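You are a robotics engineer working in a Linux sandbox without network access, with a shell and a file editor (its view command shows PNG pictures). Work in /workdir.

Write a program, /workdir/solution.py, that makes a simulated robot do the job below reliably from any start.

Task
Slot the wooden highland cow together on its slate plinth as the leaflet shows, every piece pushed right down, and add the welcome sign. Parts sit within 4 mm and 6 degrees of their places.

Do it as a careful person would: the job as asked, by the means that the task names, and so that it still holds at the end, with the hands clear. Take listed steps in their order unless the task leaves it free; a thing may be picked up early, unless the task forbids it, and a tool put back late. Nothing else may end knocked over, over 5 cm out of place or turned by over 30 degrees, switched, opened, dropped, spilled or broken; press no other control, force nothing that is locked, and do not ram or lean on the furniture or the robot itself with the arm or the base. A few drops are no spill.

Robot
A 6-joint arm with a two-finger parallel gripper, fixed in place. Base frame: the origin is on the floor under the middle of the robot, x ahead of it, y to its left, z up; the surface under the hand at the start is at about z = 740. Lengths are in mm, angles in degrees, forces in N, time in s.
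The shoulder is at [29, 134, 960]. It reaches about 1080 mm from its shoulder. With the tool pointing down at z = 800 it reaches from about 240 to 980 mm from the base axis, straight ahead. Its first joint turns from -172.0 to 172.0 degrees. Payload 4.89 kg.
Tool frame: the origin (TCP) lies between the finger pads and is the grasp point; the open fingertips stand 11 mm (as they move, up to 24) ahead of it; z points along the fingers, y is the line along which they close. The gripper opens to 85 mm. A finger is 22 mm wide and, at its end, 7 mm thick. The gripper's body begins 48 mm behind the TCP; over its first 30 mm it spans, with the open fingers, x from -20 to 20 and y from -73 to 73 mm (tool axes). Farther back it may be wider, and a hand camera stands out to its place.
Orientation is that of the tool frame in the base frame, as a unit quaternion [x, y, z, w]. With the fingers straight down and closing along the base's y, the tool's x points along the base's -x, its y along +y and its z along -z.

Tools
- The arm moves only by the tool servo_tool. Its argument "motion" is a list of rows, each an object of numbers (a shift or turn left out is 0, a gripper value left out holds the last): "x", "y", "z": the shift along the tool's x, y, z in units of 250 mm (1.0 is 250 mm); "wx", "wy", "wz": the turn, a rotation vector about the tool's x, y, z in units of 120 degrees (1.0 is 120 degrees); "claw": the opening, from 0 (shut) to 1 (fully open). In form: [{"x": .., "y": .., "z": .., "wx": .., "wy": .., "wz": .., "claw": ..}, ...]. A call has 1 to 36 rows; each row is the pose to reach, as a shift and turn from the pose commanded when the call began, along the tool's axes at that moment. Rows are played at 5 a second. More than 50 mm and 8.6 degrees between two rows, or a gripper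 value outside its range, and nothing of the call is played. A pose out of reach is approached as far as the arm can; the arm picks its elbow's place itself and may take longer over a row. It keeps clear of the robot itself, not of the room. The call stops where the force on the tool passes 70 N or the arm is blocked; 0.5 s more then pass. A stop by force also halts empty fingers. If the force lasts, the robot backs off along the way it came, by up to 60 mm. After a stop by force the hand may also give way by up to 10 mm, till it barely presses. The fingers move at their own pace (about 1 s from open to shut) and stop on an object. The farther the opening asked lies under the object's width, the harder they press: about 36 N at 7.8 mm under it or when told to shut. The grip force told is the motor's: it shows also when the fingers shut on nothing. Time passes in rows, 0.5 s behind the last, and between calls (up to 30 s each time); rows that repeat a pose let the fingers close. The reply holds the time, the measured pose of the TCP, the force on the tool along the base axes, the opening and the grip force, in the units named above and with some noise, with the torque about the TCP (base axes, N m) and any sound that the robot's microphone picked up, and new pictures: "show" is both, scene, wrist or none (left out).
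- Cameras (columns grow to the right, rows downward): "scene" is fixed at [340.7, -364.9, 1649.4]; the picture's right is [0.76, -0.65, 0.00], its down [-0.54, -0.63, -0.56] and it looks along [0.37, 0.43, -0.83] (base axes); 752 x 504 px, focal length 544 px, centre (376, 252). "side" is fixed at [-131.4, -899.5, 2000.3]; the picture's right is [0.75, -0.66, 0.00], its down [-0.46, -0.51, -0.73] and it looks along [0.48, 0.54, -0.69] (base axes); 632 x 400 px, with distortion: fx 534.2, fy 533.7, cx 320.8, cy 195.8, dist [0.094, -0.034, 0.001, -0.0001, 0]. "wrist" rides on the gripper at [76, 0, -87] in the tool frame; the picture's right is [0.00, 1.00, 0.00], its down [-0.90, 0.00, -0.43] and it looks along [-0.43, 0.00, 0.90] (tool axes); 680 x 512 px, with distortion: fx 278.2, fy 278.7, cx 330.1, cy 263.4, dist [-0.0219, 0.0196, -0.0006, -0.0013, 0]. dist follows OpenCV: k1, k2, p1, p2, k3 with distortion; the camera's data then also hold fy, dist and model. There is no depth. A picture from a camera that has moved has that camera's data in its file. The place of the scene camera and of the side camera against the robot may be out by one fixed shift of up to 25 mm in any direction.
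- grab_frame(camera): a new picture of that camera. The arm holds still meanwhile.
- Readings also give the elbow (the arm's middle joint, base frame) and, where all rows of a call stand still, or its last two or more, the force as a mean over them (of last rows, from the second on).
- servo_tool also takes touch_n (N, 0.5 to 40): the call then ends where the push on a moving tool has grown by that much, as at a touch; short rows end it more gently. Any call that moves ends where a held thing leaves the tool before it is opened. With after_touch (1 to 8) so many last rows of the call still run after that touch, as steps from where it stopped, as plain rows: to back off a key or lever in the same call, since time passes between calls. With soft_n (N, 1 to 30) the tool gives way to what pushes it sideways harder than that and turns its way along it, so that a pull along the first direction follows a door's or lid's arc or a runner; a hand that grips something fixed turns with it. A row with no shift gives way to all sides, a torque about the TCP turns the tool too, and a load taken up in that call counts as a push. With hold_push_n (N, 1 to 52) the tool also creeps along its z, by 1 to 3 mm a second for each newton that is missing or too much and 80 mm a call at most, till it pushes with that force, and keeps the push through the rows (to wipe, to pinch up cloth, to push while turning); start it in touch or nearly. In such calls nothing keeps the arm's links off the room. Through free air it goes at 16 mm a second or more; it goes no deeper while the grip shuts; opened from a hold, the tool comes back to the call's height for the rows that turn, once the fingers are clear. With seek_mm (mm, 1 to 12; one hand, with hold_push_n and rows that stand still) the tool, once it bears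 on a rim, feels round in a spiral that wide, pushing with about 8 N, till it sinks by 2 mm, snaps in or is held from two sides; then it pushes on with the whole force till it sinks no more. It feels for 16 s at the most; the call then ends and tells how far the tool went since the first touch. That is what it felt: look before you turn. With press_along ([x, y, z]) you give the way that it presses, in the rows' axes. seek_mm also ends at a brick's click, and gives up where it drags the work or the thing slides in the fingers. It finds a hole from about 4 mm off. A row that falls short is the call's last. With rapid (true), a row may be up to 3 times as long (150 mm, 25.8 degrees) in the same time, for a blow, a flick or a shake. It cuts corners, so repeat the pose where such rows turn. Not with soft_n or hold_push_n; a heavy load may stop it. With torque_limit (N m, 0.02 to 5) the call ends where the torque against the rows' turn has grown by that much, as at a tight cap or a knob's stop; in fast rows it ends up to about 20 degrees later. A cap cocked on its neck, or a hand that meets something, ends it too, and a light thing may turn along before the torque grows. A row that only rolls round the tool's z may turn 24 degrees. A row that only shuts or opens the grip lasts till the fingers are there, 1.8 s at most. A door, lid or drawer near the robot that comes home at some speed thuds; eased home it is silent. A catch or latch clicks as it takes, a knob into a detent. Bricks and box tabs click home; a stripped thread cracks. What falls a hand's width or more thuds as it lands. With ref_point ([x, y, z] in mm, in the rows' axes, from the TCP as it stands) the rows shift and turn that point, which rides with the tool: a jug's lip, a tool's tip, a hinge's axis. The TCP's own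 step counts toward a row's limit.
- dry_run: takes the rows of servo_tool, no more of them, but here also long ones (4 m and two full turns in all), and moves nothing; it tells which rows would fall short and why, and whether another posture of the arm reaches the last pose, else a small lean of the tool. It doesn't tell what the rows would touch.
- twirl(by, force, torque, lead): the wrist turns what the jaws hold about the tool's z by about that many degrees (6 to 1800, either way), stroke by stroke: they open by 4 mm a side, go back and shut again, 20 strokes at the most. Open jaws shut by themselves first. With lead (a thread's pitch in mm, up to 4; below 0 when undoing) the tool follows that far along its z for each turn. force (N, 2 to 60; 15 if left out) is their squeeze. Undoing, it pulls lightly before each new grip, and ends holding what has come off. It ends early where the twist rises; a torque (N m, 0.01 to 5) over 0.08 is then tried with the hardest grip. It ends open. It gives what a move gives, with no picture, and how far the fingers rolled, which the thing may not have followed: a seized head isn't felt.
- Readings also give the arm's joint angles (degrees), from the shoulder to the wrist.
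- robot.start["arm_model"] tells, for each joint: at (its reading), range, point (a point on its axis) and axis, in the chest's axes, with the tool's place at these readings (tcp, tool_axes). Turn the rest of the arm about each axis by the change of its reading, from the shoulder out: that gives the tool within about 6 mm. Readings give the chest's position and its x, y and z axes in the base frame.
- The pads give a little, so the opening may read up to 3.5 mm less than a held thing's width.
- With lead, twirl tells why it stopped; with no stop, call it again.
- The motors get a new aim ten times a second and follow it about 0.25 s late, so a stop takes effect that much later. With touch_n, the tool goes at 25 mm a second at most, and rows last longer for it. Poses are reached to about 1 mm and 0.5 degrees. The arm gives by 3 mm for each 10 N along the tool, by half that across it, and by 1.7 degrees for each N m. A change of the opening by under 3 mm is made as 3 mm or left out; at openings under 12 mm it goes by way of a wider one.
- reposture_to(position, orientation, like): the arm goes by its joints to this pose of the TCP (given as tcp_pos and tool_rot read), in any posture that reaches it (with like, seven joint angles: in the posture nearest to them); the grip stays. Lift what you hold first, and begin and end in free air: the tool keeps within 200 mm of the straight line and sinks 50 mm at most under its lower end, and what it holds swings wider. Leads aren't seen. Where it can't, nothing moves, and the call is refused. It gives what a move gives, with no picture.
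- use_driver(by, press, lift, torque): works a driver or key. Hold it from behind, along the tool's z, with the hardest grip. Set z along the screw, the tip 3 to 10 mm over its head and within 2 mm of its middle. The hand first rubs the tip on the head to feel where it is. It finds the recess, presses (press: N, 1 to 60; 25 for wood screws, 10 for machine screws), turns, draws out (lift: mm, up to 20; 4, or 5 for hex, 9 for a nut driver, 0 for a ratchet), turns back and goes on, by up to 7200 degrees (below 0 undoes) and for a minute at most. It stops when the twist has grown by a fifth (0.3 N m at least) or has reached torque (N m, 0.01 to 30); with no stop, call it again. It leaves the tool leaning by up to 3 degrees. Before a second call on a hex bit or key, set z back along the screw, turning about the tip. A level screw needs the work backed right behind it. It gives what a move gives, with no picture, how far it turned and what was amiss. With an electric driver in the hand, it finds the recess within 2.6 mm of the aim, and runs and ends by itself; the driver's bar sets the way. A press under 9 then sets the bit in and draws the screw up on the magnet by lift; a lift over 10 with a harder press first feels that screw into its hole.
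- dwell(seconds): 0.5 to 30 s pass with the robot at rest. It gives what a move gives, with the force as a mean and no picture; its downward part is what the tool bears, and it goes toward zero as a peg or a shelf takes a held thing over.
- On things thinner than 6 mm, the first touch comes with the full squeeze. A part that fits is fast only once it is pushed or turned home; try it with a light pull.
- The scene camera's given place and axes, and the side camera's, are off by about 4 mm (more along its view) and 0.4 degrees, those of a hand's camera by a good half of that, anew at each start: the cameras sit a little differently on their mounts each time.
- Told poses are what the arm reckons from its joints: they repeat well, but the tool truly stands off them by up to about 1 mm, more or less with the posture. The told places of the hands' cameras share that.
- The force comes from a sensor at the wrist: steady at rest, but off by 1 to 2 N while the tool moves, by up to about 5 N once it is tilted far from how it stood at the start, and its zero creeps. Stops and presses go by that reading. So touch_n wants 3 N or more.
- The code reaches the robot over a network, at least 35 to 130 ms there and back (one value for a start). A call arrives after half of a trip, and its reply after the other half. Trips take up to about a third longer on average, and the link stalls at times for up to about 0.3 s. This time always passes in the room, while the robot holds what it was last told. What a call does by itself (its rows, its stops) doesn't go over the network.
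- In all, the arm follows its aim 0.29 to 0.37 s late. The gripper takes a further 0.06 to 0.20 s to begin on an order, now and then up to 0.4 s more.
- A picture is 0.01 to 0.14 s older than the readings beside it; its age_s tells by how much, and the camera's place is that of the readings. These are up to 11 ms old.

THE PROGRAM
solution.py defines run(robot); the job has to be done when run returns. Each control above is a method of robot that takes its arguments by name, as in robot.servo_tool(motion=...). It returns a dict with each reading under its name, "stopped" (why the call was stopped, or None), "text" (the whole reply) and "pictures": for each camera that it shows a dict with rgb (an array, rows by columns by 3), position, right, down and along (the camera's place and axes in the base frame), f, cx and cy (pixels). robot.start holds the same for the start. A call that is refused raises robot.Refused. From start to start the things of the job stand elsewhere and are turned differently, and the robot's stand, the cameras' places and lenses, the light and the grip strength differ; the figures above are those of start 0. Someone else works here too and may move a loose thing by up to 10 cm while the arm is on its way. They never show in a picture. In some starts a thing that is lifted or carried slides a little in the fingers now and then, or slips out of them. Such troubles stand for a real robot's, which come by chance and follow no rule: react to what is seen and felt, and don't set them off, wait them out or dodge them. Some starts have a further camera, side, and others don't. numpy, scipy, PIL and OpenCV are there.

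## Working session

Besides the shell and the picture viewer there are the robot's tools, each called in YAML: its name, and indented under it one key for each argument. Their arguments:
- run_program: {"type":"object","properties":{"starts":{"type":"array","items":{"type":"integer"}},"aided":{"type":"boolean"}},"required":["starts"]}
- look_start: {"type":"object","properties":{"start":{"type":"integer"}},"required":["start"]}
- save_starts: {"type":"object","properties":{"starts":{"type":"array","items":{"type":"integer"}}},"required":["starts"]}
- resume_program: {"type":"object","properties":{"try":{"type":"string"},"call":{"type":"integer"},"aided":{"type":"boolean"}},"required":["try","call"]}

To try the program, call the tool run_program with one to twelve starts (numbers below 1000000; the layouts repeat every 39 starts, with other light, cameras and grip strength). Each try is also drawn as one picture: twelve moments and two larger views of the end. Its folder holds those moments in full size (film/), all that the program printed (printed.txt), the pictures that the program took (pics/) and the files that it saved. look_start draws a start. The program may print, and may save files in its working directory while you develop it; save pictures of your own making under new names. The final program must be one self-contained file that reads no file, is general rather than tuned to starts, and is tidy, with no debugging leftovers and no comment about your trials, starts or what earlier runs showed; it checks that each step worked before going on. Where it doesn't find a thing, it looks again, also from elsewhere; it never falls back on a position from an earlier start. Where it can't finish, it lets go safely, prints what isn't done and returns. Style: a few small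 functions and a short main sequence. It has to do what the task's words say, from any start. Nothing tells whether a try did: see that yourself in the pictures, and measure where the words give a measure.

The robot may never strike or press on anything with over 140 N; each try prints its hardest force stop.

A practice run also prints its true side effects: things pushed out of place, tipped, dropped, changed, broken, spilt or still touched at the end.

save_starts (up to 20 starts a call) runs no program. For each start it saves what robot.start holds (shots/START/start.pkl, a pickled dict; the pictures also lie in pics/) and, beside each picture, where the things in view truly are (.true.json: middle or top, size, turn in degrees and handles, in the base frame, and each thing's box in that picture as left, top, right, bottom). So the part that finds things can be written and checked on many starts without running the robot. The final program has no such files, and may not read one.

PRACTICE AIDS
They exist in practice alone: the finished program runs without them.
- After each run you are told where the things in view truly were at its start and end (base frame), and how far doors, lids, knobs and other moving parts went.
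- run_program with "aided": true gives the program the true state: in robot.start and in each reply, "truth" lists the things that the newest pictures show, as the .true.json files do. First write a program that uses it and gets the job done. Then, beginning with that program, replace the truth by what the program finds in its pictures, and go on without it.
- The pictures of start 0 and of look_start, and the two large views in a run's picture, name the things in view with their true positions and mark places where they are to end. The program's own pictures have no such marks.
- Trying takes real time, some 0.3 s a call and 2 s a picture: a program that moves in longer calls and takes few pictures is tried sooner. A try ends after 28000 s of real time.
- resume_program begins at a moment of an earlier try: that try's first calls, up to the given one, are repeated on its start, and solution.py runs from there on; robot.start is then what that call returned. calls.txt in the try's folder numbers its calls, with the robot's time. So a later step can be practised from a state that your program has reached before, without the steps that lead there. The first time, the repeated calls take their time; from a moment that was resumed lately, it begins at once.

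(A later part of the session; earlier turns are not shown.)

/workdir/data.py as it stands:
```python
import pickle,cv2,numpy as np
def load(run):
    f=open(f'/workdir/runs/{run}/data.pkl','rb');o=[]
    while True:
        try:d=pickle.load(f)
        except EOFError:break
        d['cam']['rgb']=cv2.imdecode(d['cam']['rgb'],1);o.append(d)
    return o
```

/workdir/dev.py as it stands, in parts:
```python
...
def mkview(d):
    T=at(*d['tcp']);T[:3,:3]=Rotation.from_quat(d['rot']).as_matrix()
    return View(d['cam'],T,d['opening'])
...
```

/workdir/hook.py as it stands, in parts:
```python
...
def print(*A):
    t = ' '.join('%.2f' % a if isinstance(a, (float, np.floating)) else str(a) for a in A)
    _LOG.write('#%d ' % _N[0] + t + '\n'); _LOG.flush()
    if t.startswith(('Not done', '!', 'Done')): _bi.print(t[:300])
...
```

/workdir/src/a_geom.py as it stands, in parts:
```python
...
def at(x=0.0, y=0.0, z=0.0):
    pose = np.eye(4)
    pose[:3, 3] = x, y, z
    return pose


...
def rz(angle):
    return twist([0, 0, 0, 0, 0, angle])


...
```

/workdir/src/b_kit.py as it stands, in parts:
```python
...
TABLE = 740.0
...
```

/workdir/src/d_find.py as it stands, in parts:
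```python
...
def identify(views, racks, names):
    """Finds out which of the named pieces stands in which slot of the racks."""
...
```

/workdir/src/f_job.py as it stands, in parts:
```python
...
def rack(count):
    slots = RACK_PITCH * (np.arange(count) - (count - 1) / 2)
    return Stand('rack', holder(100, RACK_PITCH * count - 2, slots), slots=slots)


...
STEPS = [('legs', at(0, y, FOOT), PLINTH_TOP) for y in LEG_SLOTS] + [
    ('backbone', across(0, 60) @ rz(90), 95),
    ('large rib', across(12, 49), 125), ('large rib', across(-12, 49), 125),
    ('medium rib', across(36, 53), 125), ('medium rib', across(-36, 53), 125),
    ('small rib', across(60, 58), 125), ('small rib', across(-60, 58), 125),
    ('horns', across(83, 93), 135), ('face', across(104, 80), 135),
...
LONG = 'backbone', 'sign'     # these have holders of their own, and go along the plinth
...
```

run_program:
  starts: [3,5,9,17,24,25,31,32,35,37]
  aided: true

```text
start 3: the program ran to its end; ended at 55 s after 17 calls; force stops 0; side effects: none; picture: runs/015_start3/film.png
truly, at the start (base frame, mm): large rib middle [710.0, 374.0, 794.0], turned -8.0 degrees; pair of legs middle [705.0, 341.0, 790.0], turned -8.0 degrees; cow face middle [700.0, 307.0, 780.0], turned -8.0 degrees; small rib middle [696.0, 273.0, 783.0], turned -8.0 degrees; cow muzzle middle [691.0, 240.0, 767.0], turned -8.0 degrees; medium rib middle [686.0, 206.0, 789.0], turned -8.0 degrees; cow tail middle [695.0, -227.0, 778.0], turned 9.0 degrees; medium rib middle [701.0, -261.0, 789.0], turned 9.0 degrees; pair of horns middle [706.0, -294.0, 783.0], turned 9.0 degrees; pair of legs middle [711.0, -328.0, 790.0], turned 9.0 degrees; small rib middle [716.0, -362.0, 783.0], turned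 9.0 degrees; cow fringe middle [721.0, -395.0, 769.0], turned 9.0 degrees; large rib middle [726.0, -429.0, 794.0], turned 9.0 degrees; cow backbone middle [820.0, 375.0, 783.0], turned -81.0 degrees; welcome sign middle [862.0, -270.0, 765.0], turned -113.0 degrees; slotted holder middle [711.0, -328.0, 749.0], turned -81.0 degrees
truly, at the end (base frame, mm): large rib middle [710.0, 374.0, 794.0], turned -8.0 degrees; pair of legs middle [705.0, 341.0, 790.0], turned -8.0 degrees; cow face middle [700.0, 307.0, 780.0], turned -8.0 degrees; small rib middle [696.0, 273.0, 783.0], turned -8.0 degrees; cow muzzle middle [691.0, 240.0, 767.0], turned -8.0 degrees; medium rib middle [686.0, 206.0, 789.0], turned -8.0 degrees; cow tail middle [695.0, -227.0, 778.0], turned 9.0 degrees; medium rib middle [701.0, -261.0, 789.0], turned 9.0 degrees; pair of horns middle [706.0, -294.0, 783.0], turned 9.0 degrees; pair of legs middle [711.0, -328.0, 790.0], turned 9.0 degrees; small rib middle [716.0, -362.0, 783.0], turned 9.0 degrees; cow fringe middle [721.0, -395.0, 769.0], turned 9.0 degrees; large rib middle [726.0, -429.0, 794.0], turned 9.0 degrees; cow backbone middle [820.0, 375.0, 783.0], turned -81.0 degrees; welcome sign middle [862.0, -270.0, 765.0], turned -113.0 degrees; slotted holder middle [711.0, -328.0, 749.0], turned -81.0 degrees

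start 5: the program ran to its end; ended at 57 s after 17 calls; force stops 0; side effects: none; picture: runs/015_start5/film.png
truly, at the start (base frame, mm): large rib middle [739.0, 299.0, 794.0], turned -14.0 degrees; pair of legs middle [731.0, 266.0, 790.0], turned -14.0 degrees; cow face middle [723.0, 233.0, 780.0], turned -14.0 degrees; small rib middle [714.0, 200.0, 783.0], turned -14.0 degrees; cow muzzle middle [706.0, 167.0, 767.0], turned -14.0 degrees; medium rib middle [697.0, 134.0, 789.0], turned -14.0 degrees; cow tail middle [655.0, -278.0, 778.0], turned 20.0 degrees; medium rib middle [667.0, -310.0, 789.0], turned 20.0 degrees; pair of horns middle [678.0, -342.0, 783.0], turned 20.0 degrees; pair of legs middle [689.0, -374.0, 790.0], turned 20.0 degrees; small rib middle [701.0, -406.0, 783.0], turned 20.0 degrees; cow fringe middle [712.0, -438.0, 769.0], turned 20.0 degrees; large rib middle [724.0, -470.0, 794.0], turned 20.0 degrees; cow backbone middle [859.0, 244.0, 783.0], turned -104.0 degrees; welcome sign middle [958.0, -320.0, 765.0], turned -114.0 degrees
truly, at the end (base frame, mm): large rib middle [739.0, 299.0, 794.0], turned -14.0 degrees; pair of legs middle [731.0, 266.0, 790.0], turned -14.0 degrees; cow face middle [723.0, 233.0, 780.0], turned -14.0 degrees; small rib middle [714.0, 200.0, 783.0], turned -14.0 degrees; cow muzzle middle [706.0, 167.0, 767.0], turned -14.0 degrees; medium rib middle [697.0, 134.0, 789.0], turned -14.0 degrees; cow tail middle [655.0, -278.0, 778.0], turned 20.0 degrees; medium rib middle [667.0, -310.0, 789.0], turned 20.0 degrees; pair of horns middle [678.0, -342.0, 783.0], turned 20.0 degrees; pair of legs middle [689.0, -374.0, 790.0], turned 20.0 degrees; small rib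 middle [701.0, -406.0, 783.0], turned 20.0 degrees; cow fringe middle [712.0, -438.0, 769.0], turned 20.0 degrees; large rib middle [724.0, -470.0, 794.0], turned 20.0 degrees; cow backbone middle [859.0, 244.0, 783.0], turned -104.0 degrees; welcome sign middle [958.0, -320.0, 765.0], turned -114.0 degrees; slotted holder middle [689.0, -374.0, 749.0], turned -70.0 degrees

start 9: the program ran to its end; ended at 57 s after 18 calls; force stops 0; side effects: none; picture: runs/015_start9/film.png
truly, at the start (base frame, mm): large rib middle [770.0, 448.0, 794.0], turned -8.0 degrees; pair of legs middle [765.0, 414.0, 790.0], turned -8.0 degrees; cow face middle [760.0, 381.0, 780.0], turned -8.0 degrees; small rib middle [755.0, 347.0, 783.0], turned -8.0 degrees; cow muzzle middle [750.0, 313.0, 767.0], turned -8.0 degrees; medium rib middle [745.0, 280.0, 789.0], turned -8.0 degrees; cow tail middle [816.0, -187.0, 778.0], turned -11.0 degrees; medium rib middle [810.0, -220.0, 789.0], turned -11.0 degrees; pair of horns middle [804.0, -253.0, 783.0], turned -11.0 degrees; pair of legs middle [798.0, -287.0, 790.0], turned -11.0 degrees; small rib middle [791.0, -320.0, 783.0], turned -11.0 degrees; cow fringe middle [785.0, -354.0, 769.0], turned -11.0 degrees; large rib middle [779.0, -387.0, 794.0], turned -11.0 degrees; cow backbone middle [949.0, 383.0, 783.0], turned -61.0 degrees; welcome sign middle [959.0, -216.0, 765.0], turned -129.0 degrees; slotted holder middle [758.0, 364.0, 749.0], turned -98.0 degrees
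truly, at the end (base frame, mm): large rib middle [770.0, 448.0, 794.0], turned -8.0 degrees; pair of legs middle [765.0, 414.0, 790.0], turned -8.0 degrees; cow face middle [760.0, 381.0, 780.0], turned -8.0 degrees; small rib middle [755.0, 347.0, 783.0], turned -8.0 degrees; cow muzzle middle [750.0, 313.0, 767.0], turned -8.0 degrees; medium rib middle [745.0, 280.0, 789.0], turned -8.0 degrees; cow tail middle [816.0, -187.0, 778.0], turned -11.0 degrees; medium rib middle [810.0, -220.0, 789.0], turned -11.0 degrees; pair of horns middle [804.0, -253.0, 783.0], turned -11.0 degrees; pair of legs middle [798.0, -287.0, 790.0], turned -11.0 degrees; small rib middle [791.0, -320.0, 783.0], turned -11.0 degrees; cow fringe middle [785.0, -354.0, 769.0], turned -11.0 degrees; large rib middle [779.0, -387.0, 794.0], turned -11.0 degrees; cow backbone middle [949.0, 383.0, 783.0], turned -61.0 degrees; welcome sign middle [959.0, -216.0, 765.0], turned -129.0 degrees; grooved holder middle [959.0, -216.0, 749.0], turned -129.0 degrees

start 17: the program ran to its end; ended at 53 s after 17 calls; force stops 0; side effects: none; picture: runs/015_start17/film.png
truly, at the start (base frame, mm): large rib middle [857.0, 452.0, 794.0], turned -25.0 degrees; pair of legs middle [843.0, 421.0, 790.0], turned -25.0 degrees; cow face middle [829.0, 390.0, 780.0], turned -25.0 degrees; small rib middle [815.0, 359.0, 783.0], turned -25.0 degrees; cow muzzle middle [801.0, 328.0, 767.0], turned -25.0 degrees; medium rib middle [787.0, 297.0, 789.0], turned -25.0 degrees; cow tail middle [872.0, -90.0, 778.0], turned -26.0 degrees; medium rib middle [857.0, -121.0, 789.0], turned -26.0 degrees; pair of horns middle [842.0, -152.0, 783.0], turned -26.0 degrees; pair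 of legs middle [827.0, -182.0, 790.0], turned -26.0 degrees; small rib middle [812.0, -213.0, 783.0], turned -26.0 degrees; cow fringe middle [798.0, -243.0, 769.0], turned -26.0 degrees; large rib middle [783.0, -274.0, 794.0], turned -26.0 degrees; cow backbone middle [972.0, 474.0, 783.0], turned -89.0 degrees; welcome sign middle [971.0, -177.0, 765.0], turned -89.0 degrees
truly, at the end (base frame, mm): large rib middle [857.0, 452.0, 794.0], turned -25.0 degrees; pair of legs middle [843.0, 421.0, 790.0], turned -25.0 degrees; cow face middle [829.0, 390.0, 780.0], turned -25.0 degrees; small rib middle [815.0, 359.0, 783.0], turned -25.0 degrees; cow muzzle middle [801.0, 328.0, 767.0], turned -25.0 degrees; medium rib middle [787.0, 297.0, 789.0], turned -25.0 degrees; cow tail middle [872.0, -90.0, 778.0], turned -26.0 degrees; medium rib middle [857.0, -121.0, 789.0], turned -26.0 degrees; pair of horns middle [842.0, -152.0, 783.0], turned -26.0 degrees; pair of legs middle [827.0, -182.0, 790.0], turned -26.0 degrees; small rib middle [812.0, -213.0, 783.0], turned -26.0 degrees; cow fringe middle [798.0, -243.0, 769.0], turned -26.0 degrees; large rib middle [783.0, -274.0, 794.0], turned -26.0 degrees; cow backbone middle [972.0, 474.0, 783.0], turned -89.0 degrees; welcome sign middle [971.0, -177.0, 765.0], turned -89.0 degrees; grooved holder middle [971.0, -177.0, 749.0], turned -89.0 degrees

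start 24: the program ran to its end; ended at 56 s after 18 calls; force stops 0; side effects: none; picture: runs/015_start24/film.png
truly, at the start (base frame, mm): large rib middle [684.0, 315.0, 794.0], turned 26.0 degrees; pair of legs middle [699.0, 284.0, 790.0], turned 26.0 degrees; cow face middle [714.0, 254.0, 780.0], turned 26.0 degrees; small rib middle [729.0, 223.0, 783.0], turned 26.0 degrees; cow muzzle middle [744.0, 193.0, 767.0], turned 26.0 degrees; medium rib middle [759.0, 162.0, 789.0], turned 26.0 degrees; cow tail middle [805.0, -217.0, 778.0], turned 2.0 degrees; medium rib middle [807.0, -251.0, 789.0], turned 2.0 degrees; pair of horns middle [808.0, -285.0, 783.0], turned 2.0 degrees; pair of legs middle [810.0, -319.0, 790.0], turned 2.0 degrees; small rib middle [811.0, -353.0, 783.0], turned 2.0 degrees; cow fringe middle [813.0, -387.0, 769.0], turned 2.0 degrees; large rib middle [814.0, -421.0, 794.0], turned 2.0 degrees; cow backbone middle [925.0, 304.0, 783.0], turned -101.0 degrees; welcome sign middle [959.0, -316.0, 765.0], turned -109.0 degrees
truly, at the end (base frame, mm): large rib middle [684.0, 315.0, 794.0], turned 26.0 degrees; pair of legs middle [699.0, 284.0, 790.0], turned 26.0 degrees; cow face middle [714.0, 254.0, 780.0], turned 26.0 degrees; small rib middle [729.0, 223.0, 783.0], turned 26.0 degrees; cow muzzle middle [744.0, 193.0, 767.0], turned 26.0 degrees; medium rib middle [759.0, 162.0, 789.0], turned 26.0 degrees; cow tail middle [805.0, -217.0, 778.0], turned 2.0 degrees; medium rib middle [807.0, -251.0, 789.0], turned 2.0 degrees; pair of horns middle [808.0, -285.0, 783.0], turned 2.0 degrees; pair of legs middle [810.0, -319.0, 790.0], turned 2.0 degrees; small rib middle [811.0, -353.0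, 783.0], turned 2.0 degrees; cow fringe middle [813.0, -387.0, 769.0], turned 2.0 degrees; large rib middle [814.0, -421.0, 794.0], turned 2.0 degrees; cow backbone middle [925.0, 304.0, 783.0], turned -101.0 degrees; welcome sign middle [959.0, -316.0, 765.0], turned -109.0 degrees; slotted holder middle [810.0, -319.0, 749.0], turned -88.0 degrees

start 25: the program ran to its end; ended at 57 s after 17 calls; force stops 0; side effects: none; picture: runs/015_start25/film.png
truly, at the start (base frame, mm): large rib middle [827.0, 436.0, 794.0], turned -7.0 degrees; pair of legs middle [823.0, 402.0, 790.0], turned -7.0 degrees; cow face middle [819.0, 368.0, 780.0], turned -7.0 degrees; small rib middle [815.0, 334.0, 783.0], turned -7.0 degrees; cow muzzle middle [811.0, 301.0, 767.0], turned -7.0 degrees; medium rib middle [807.0, 267.0, 789.0], turned -7.0 degrees; cow tail middle [862.0, -193.0, 778.0], turned -17.0 degrees; medium rib middle [852.0, -225.0, 789.0], turned -17.0 degrees; pair of horns middle [843.0, -258.0, 783.0], turned -17.0 degrees; pair of legs middle [833.0, -290.0, 790.0], turned -17.0 degrees; small rib middle [823.0, -323.0, 783.0], turned -17.0 degrees; cow fringe middle [813.0, -355.0, 769.0], turned -17.0 degrees; large rib middle [803.0, -388.0, 794.0], turned -17.0 degrees; cow backbone middle [963.0, 421.0, 783.0], turned -107.0 degrees; welcome sign middle [1014.0, -222.0, 765.0], turned -110.0 degrees
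truly, at the end (base frame, mm): large rib middle [827.0, 436.0, 794.0], turned -7.0 degrees; pair of legs middle [823.0, 402.0, 790.0], turned -7.0 degrees; cow face middle [819.0, 368.0, 780.0], turned -7.0 degrees; small rib middle [815.0, 334.0, 783.0], turned -7.0 degrees; cow muzzle middle [811.0, 301.0, 767.0], turned -7.0 degrees; medium rib middle [807.0, 267.0, 789.0], turned -7.0 degrees; cow tail middle [862.0, -193.0, 778.0], turned -17.0 degrees; medium rib middle [852.0, -225.0, 789.0], turned -17.0 degrees; pair of horns middle [843.0, -258.0, 783.0], turned -17.0 degrees; pair of legs middle [833.0, -290.0, 790.0], turned -17.0 degrees; small rib middle [823.0, -323.0, 783.0], turned -17.0 degrees; cow fringe middle [813.0, -355.0, 769.0], turned -17.0 degrees; large rib middle [803.0, -388.0, 794.0], turned -17.0 degrees; cow backbone middle [963.0, 421.0, 783.0], turned -107.0 degrees; welcome sign middle [1014.0, -222.0, 765.0], turned -110.0 degrees; grooved holder middle [1014.0, -222.0, 749.0], turned -110.0 degrees

start 31: the program ran to its end; ended at 55 s after 17 calls; force stops 0; side effects: none; picture: runs/015_start31/film.png
truly, at the start (base frame, mm): large rib middle [804.0, 404.0, 794.0], turned 19.0 degrees; pair of legs middle [815.0, 371.0, 790.0], turned 19.0 degrees; cow face middle [826.0, 339.0, 780.0], turned 19.0 degrees; small rib middle [837.0, 307.0, 783.0], turned 19.0 degrees; cow muzzle middle [848.0, 275.0, 767.0], turned 19.0 degrees; medium rib middle [859.0, 243.0, 789.0], turned 19.0 degrees; cow tail middle [844.0, -246.0, 778.0], turned 2.0 degrees; medium rib middle [845.0, -280.0, 789.0], turned 2.0 degrees; pair of horns middle [847.0, -314.0, 783.0], turned 2.0 degrees; pair of legs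 middle [848.0, -348.0, 790.0], turned 2.0 degrees; small rib middle [849.0, -382.0, 783.0], turned 2.0 degrees; cow fringe middle [851.0, -416.0, 769.0], turned 2.0 degrees; large rib middle [852.0, -450.0, 794.0], turned 2.0 degrees; cow backbone middle [974.0, 340.0, 783.0], turned -91.0 degrees; welcome sign middle [972.0, -305.0, 765.0], turned -94.0 degrees; slotted holder middle [848.0, -348.0, 749.0], turned -88.0 degrees
truly, at the end (base frame, mm): large rib middle [804.0, 404.0, 794.0], turned 19.0 degrees; pair of legs middle [815.0, 371.0, 790.0], turned 19.0 degrees; cow face middle [826.0, 339.0, 780.0], turned 19.0 degrees; small rib middle [837.0, 307.0, 783.0], turned 19.0 degrees; cow muzzle middle [848.0, 275.0, 767.0], turned 19.0 degrees; medium rib middle [859.0, 243.0, 789.0], turned 19.0 degrees; cow tail middle [844.0, -246.0, 778.0], turned 2.0 degrees; medium rib middle [845.0, -280.0, 789.0], turned 2.0 degrees; pair of horns middle [847.0, -314.0, 783.0], turned 2.0 degrees; pair of legs middle [848.0, -348.0, 790.0], turned 2.0 degrees; small rib middle [849.0, -382.0, 783.0], turned 2.0 degrees; cow fringe middle [851.0, -416.0, 769.0], turned 2.0 degrees; large rib middle [852.0, -450.0, 794.0], turned 2.0 degrees; cow backbone middle [974.0, 340.0, 783.0], turned -91.0 degrees; welcome sign middle [972.0, -305.0, 765.0], turned -94.0 degrees; slotted holder middle [848.0, -348.0, 749.0], turned -88.0 degrees

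start 32: the program ran to its end; ended at 55 s after 18 calls; force stops 0; side effects: none; picture: runs/015_start32/film.png
truly, at the start (base frame, mm): large rib middle [838.0, 344.0, 794.0], turned -26.0 degrees; pair of legs middle [823.0, 313.0, 790.0], turned -26.0 degrees; cow face middle [808.0, 283.0, 780.0], turned -26.0 degrees; small rib middle [793.0, 252.0, 783.0], turned -26.0 degrees; cow muzzle middle [778.0, 222.0, 767.0], turned -26.0 degrees; medium rib middle [763.0, 191.0, 789.0], turned -26.0 degrees; cow tail middle [763.0, -274.0, 778.0], turned -1.0 degrees; medium rib middle [762.0, -308.0, 789.0], turned -1.0 degrees; pair of horns middle [762.0, -342.0, 783.0], turned -1.0 degrees; pair of legs middle [761.0, -376.0, 790.0], turned -1.0 degrees; small rib middle [760.0, -410.0, 783.0], turned -1.0 degrees; cow fringe middle [759.0, -444.0, 769.0], turned -1.0 degrees; large rib middle [758.0, -478.0, 794.0], turned -1.0 degrees; cow backbone middle [988.0, 312.0, 783.0], turned -98.0 degrees; welcome sign middle [996.0, -357.0, 765.0], turned -93.0 degrees; slotted holder middle [801.0, 267.0, 749.0], turned -116.0 degrees
truly, at the end (base frame, mm): large rib middle [838.0, 344.0, 794.0], turned -26.0 degrees; pair of legs middle [823.0, 313.0, 790.0], turned -26.0 degrees; cow face middle [808.0, 283.0, 780.0], turned -26.0 degrees; small rib middle [793.0, 252.0, 783.0], turned -26.0 degrees; cow muzzle middle [778.0, 222.0, 767.0], turned -26.0 degrees; medium rib middle [763.0, 191.0, 789.0], turned -26.0 degrees; cow tail middle [763.0, -274.0, 778.0], turned -1.0 degrees; medium rib middle [762.0, -308.0, 789.0], turned -1.0 degrees; pair of horns middle [762.0, -342.0, 783.0], turned -1.0 degrees; pair of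 legs middle [761.0, -376.0, 790.0], turned -1.0 degrees; small rib middle [760.0, -410.0, 783.0], turned -1.0 degrees; cow fringe middle [759.0, -444.0, 769.0], turned -1.0 degrees; large rib middle [758.0, -478.0, 794.0], turned -1.0 degrees; cow backbone middle [988.0, 312.0, 783.0], turned -98.0 degrees; welcome sign middle [996.0, -357.0, 765.0], turned -93.0 degrees; slotted holder middle [761.0, -376.0, 749.0], turned -91.0 degrees

start 35: the program ran to its end; ended at 57 s after 18 calls; force stops 0; side effects: none; picture: runs/015_start35/film.png
truly, at the start (base frame, mm): large rib middle [828.0, 341.0, 794.0], turned 12.0 degrees; pair of legs middle [835.0, 308.0, 790.0], turned 12.0 degrees; cow face middle [843.0, 275.0, 780.0], turned 12.0 degrees; small rib middle [850.0, 241.0, 783.0], turned 12.0 degrees; cow muzzle middle [857.0, 208.0, 767.0], turned 12.0 degrees; medium rib middle [865.0, 175.0, 789.0], turned 12.0 degrees; cow tail middle [728.0, -280.0, 778.0], turned 28.0 degrees; medium rib middle [744.0, -310.0, 789.0], turned 28.0 degrees; pair of horns middle [760.0, -340.0, 783.0], turned 28.0 degrees; pair of legs middle [776.0, -370.0, 790.0], turned 28.0 degrees; small rib middle [792.0, -400.0, 783.0], turned 28.0 degrees; cow fringe middle [808.0, -430.0, 769.0], turned 28.0 degrees; large rib middle [824.0, -460.0, 794.0], turned 28.0 degrees; cow backbone middle [964.0, 289.0, 783.0], turned -84.0 degrees; welcome sign middle [982.0, -292.0, 765.0], turned -92.0 degrees; slotted holder middle [846.0, 258.0, 749.0], turned -78.0 degrees
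truly, at the end (base frame, mm): large rib middle [828.0, 341.0, 794.0], turned 12.0 degrees; pair of legs middle [835.0, 308.0, 790.0], turned 12.0 degrees; cow face middle [843.0, 275.0, 780.0], turned 12.0 degrees; small rib middle [850.0, 241.0, 783.0], turned 12.0 degrees; cow muzzle middle [857.0, 208.0, 767.0], turned 12.0 degrees; medium rib middle [865.0, 175.0, 789.0], turned 12.0 degrees; cow tail middle [728.0, -280.0, 778.0], turned 28.0 degrees; medium rib middle [744.0, -310.0, 789.0], turned 28.0 degrees; pair of horns middle [760.0, -340.0, 783.0], turned 28.0 degrees; pair of legs middle [776.0, -370.0, 790.0], turned 28.0 degrees; small rib middle [792.0, -400.0, 783.0], turned 28.0 degrees; cow fringe middle [808.0, -430.0, 769.0], turned 28.0 degrees; large rib middle [824.0, -460.0, 794.0], turned 28.0 degrees; cow backbone middle [964.0, 289.0, 783.0], turned -84.0 degrees; welcome sign middle [982.0, -292.0, 765.0], turned -92.0 degrees; slotted holder middle [776.0, -370.0, 749.0], turned -62.0 degrees

start 37: the program ran to its end; ended at 56 s after 18 calls; force stops 0; side effects: none; picture: runs/015_start37/film.png
truly, at the start (base frame, mm): large rib middle [724.0, 353.0, 794.0], turned 22.0 degrees; pair of legs middle [736.0, 322.0, 790.0], turned 22.0 degrees; cow face middle [749.0, 290.0, 780.0], turned 22.0 degrees; small rib middle [761.0, 259.0, 783.0], turned 22.0 degrees; cow muzzle middle [774.0, 227.0, 767.0], turned 22.0 degrees; medium rib middle [787.0, 195.0, 789.0], turned 22.0 degrees; cow tail middle [708.0, -231.0, 778.0], turned 10.0 degrees; medium rib middle [714.0, -264.0, 789.0], turned 10.0 degrees; pair of horns middle [719.0, -298.0, 783.0], turned 10.0 degrees; pair of legs middle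 [725.0, -331.0, 790.0], turned 10.0 degrees; small rib middle [731.0, -365.0, 783.0], turned 10.0 degrees; cow fringe middle [737.0, -398.0, 769.0], turned 10.0 degrees; large rib middle [743.0, -432.0, 794.0], turned 10.0 degrees; cow backbone middle [959.0, 359.0, 783.0], turned -67.0 degrees; welcome sign middle [905.0, -300.0, 765.0], turned -79.0 degrees; slotted holder middle [755.0, 274.0, 749.0], turned -68.0 degrees
truly, at the end (base frame, mm): large rib middle [724.0, 353.0, 794.0], turned 22.0 degrees; pair of legs middle [736.0, 322.0, 790.0], turned 22.0 degrees; cow face middle [749.0, 290.0, 780.0], turned 22.0 degrees; small rib middle [761.0, 259.0, 783.0], turned 22.0 degrees; cow muzzle middle [774.0, 227.0, 767.0], turned 22.0 degrees; medium rib middle [787.0, 195.0, 789.0], turned 22.0 degrees; cow tail middle [708.0, -231.0, 778.0], turned 10.0 degrees; medium rib middle [714.0, -264.0, 789.0], turned 10.0 degrees; pair of horns middle [719.0, -298.0, 783.0], turned 10.0 degrees; pair of legs middle [725.0, -331.0, 790.0], turned 10.0 degrees; small rib middle [731.0, -365.0, 783.0], turned 10.0 degrees; cow fringe middle [737.0, -398.0, 769.0], turned 10.0 degrees; large rib middle [743.0, -432.0, 794.0], turned 10.0 degrees; cow backbone middle [959.0, 359.0, 783.0], turned -67.0 degrees; welcome sign middle [905.0, -300.0, 765.0], turned -79.0 degrees; slotted holder middle [725.0, -331.0, 749.0], turned -80.0 degrees
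```

```bash
cd /workdir && for s in 3 5 9 17 24 25 31 32 35 37; do echo "== $s" $(cat runs/015_start$s/log.txt | sed 's/^#[0-9]* //' | tr '\n' '|' | tr -s ' '); done
```

```text
== 3 plinth [791.73 -3.31] 0.07 0.78|mount [ 0.44 0.96 0.64 -0.49 0.08 0.08]|plinth [790.46 0.96] 0.09 0.78|rack [698.13 291.15] -7.90 0.54|rack [ 711.47 -326.86] 8.71 0.47|backbone's holder [825.66 341.57] 99.09 0.54|sign's holder [ 863.05 -268.49] 66.94 0.70|
== 5 plinth [ 792.62 -103.81] 0.00 0.84|mount [ 2.42 1.72 1.13 -0.35 0.17 0.04]|plinth [788.99 -99.56] -0.15 0.86|rack [717.34 216.46] -14.29 0.54|rack [ 688.51 -373.4 ] 19.65 0.53|backbone's holder [849.6 209.27] 75.88 0.56|sign's holder [ 957.36 -319.85] 66.33 0.67|
== 9 plinth [889.26 49.07] 0.04 0.76|mount [-1.16 1.03 1. -0.02 0.13 0.1 ]|plinth [889.13 50.24] 0.14 0.75|rack [756.86 363.79] -8.18 0.51|rack [ 797.04 -286.47] -10.52 0.45|backbone's holder [965.77 352.62] 119.48 0.47|sign's holder [ 958.85 -215.68] -128.48 0.65|
== 17 plinth [889.11 98.96] -0.04 0.72|mount [-0.29 2.33 -2.38 0.03 -0.07 -0.07]|plinth [889.7 100.28] 0.00 0.81|rack [822.06 374.54] -24.50 0.49|rack [ 827.37 -181.86] -25.78 0.50|backbone's holder [972.21 438.76] 90.70 0.53|sign's holder [ 971.36 -177.13] -89.07 0.70|
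== 24 plinth [836.03 -50.5 ] -0.13 0.68|mount [-2.67 -0.72 2.62 0.19 -0.05 -0.02]|plinth [838.96 -50.86] -0.06 0.79|rack [720.23 237.38] 26.27 0.54|rack [ 808.84 -320.12] 2.54 0.48|backbone's holder [917.17 268.35] 79.30 0.47|sign's holder [ 958.63 -316.75] -108.96 0.61|
== 25 plinth [890.13 54.6 ] 0.03 0.66|mount [-0.61 -2.73 -4.91 -0.11 0.12 0.08]|plinth [890.07 50.59] -0.04 0.80|rack [817.35 351.76] -6.75 0.54|rack [ 832.75 -289.65] 163.16 0.52|backbone's holder [953. 387.43] 73.10 0.49|sign's holder [1014.07 -221.27] -109.92 0.61|
== 31 plinth [891.66 4.4 ] -0.02 0.71|mount [ 1.59 -2.16 -3.54 0.18 0.25 0.15]|plinth [888.75 0.16] -0.16 0.78|rack [829.95 323.09] 19.12 0.53|rack [ 846.48 -347.68] 2.22 0.49|backbone's holder [971.79 303.78] 89.23 0.50|sign's holder [ 970.67 -305.29] -93.42 0.65|
== 32 plinth [887.98 -49.19] 0.21 0.61|mount [-1.09 -2.45 -4.4 -0.37 0.21 0.27]|plinth [887.72 -51.42] 0.25 0.74|rack [798.72 265.6 ] -25.91 0.48|rack [ 757.54 -376.68] -1.37 0.49|backbone's holder [980.74 275.52] 82.08 0.48|sign's holder [ 992.49 -356.82] 87.68 0.65|
== 35 plinth [889.91 -49.21] 0.06 0.75|mount [-0.11 0.09 -3.19 0.02 0.18 0.18]|plinth [888.73 -50.72] -0.13 0.84|rack [844.94 257.06] 12.34 0.56|rack [ 775.11 -371.06] 28.08 0.55|backbone's holder [966.7 252.58] 95.77 0.56|sign's holder [ 980.84 -292.83] -91.88 0.69|
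== 37 plinth [840.09 0.9 ] -0.01 0.74|mount [ 0.08 -2.03 0.65 -0.16 0.1 0.04]|plinth [839.06 0.47] 0.18 0.78|rack [754.42 274.56] 21.77 0.51|rack [ 724.88 -331.14] 10.19 0.45|backbone's holder [971.66 327.71] 112.89 0.48|sign's holder [ 904.41 -298.98] -78.54 0.67|
```

```bash
cd /workdir && sed -i 's/return View(d\[.cam.\],T,d\[.opening.\])/v=View(d["cam"],T,d["opening"]);v.mount=d.get("mount",np.eye(4));return v/' dev.py && cat > t4.py <<'E'
from dev import *
import re
TRUE=[['large rib','legs','face','small rib','muzzle','medium rib'][::-1],['tail','medium rib','horns','legs','small rib','fringe','large rib'][::-1]]
names=[n for n,_,_ in STEPS if n not in LONG]
for s in (3,5,9,17,24,25,31,32,35,37):
    D=data.load(f'015_start{s}');V=[mkview(d) for d in D]
    for v in V: v.mount=V[-1].mount
    R=[rack(6),rack(7)]
    for r,l in zip(R,[l for l in open(f'runs/015_start{s}/log.txt') if ' rack ' in l]):
        x,y,a,_=map(float,re.findall(r'-?\d+\.\d*',l));r.pose=at(x,y,TABLE)@rz((a+90)%180-90)
    out=[]
    for VV in (V[:6],V[10:]):
        for r in R: r.pieces=[]
        t0=time.time();S=identify(VV,R,names)
        tr=TRUE[0]+TRUE[1];ok=[p.name for r in R for p in r.pieces]==tr
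        m=[S[i,names.index(n)]-max(S[i,j] for j,k in enumerate(names) if k!=n) for i,n in enumerate(tr)]
        out+=[ok,'min margin %.2f %s'%(min(m),tr[np.argmin(m)]),'min score %.2f'%min(S[i,names.index(n)] for i,n in enumerate(tr)),'%.1fs'%(time.time()-t0)]
    print(s,*out)
E
python t4.py
```

```text
3 True min margin -0.05 small rib min score 0.41 2.2s True min margin 0.15 tail min score 0.41 2.7s
5 True min margin -0.02 small rib min score 0.47 2.2s True min margin 0.16 legs min score 0.45 2.9s
9 False min margin -0.13 fringe min score 0.32 2.2s True min margin 0.13 tail min score 0.39 2.7s
17 True min margin -0.07 legs min score 0.34 2.2s True min margin 0.14 legs min score 0.39 2.9s
24 True min margin -0.07 small rib min score 0.35 2.3s True min margin 0.14 tail min score 0.40 2.8s
25 True min margin -0.11 fringe min score 0.42 2.4s True min margin 0.14 tail min score 0.43 3.0s
31 True min margin -0.09 legs min score 0.34 2.5s True min margin 0.16 small rib min score 0.37 3.0s
32 True min margin -0.13 medium rib min score 0.31 2.4s True min margin 0.07 tail min score 0.28 3.1s
35 True min margin -0.03 medium rib min score 0.42 2.5s True min margin 0.19 tail min score 0.47 3.2s
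37 True min margin -0.01 small rib min score 0.36 2.3s True min margin 0.15 tail min score 0.39 2.9s
```

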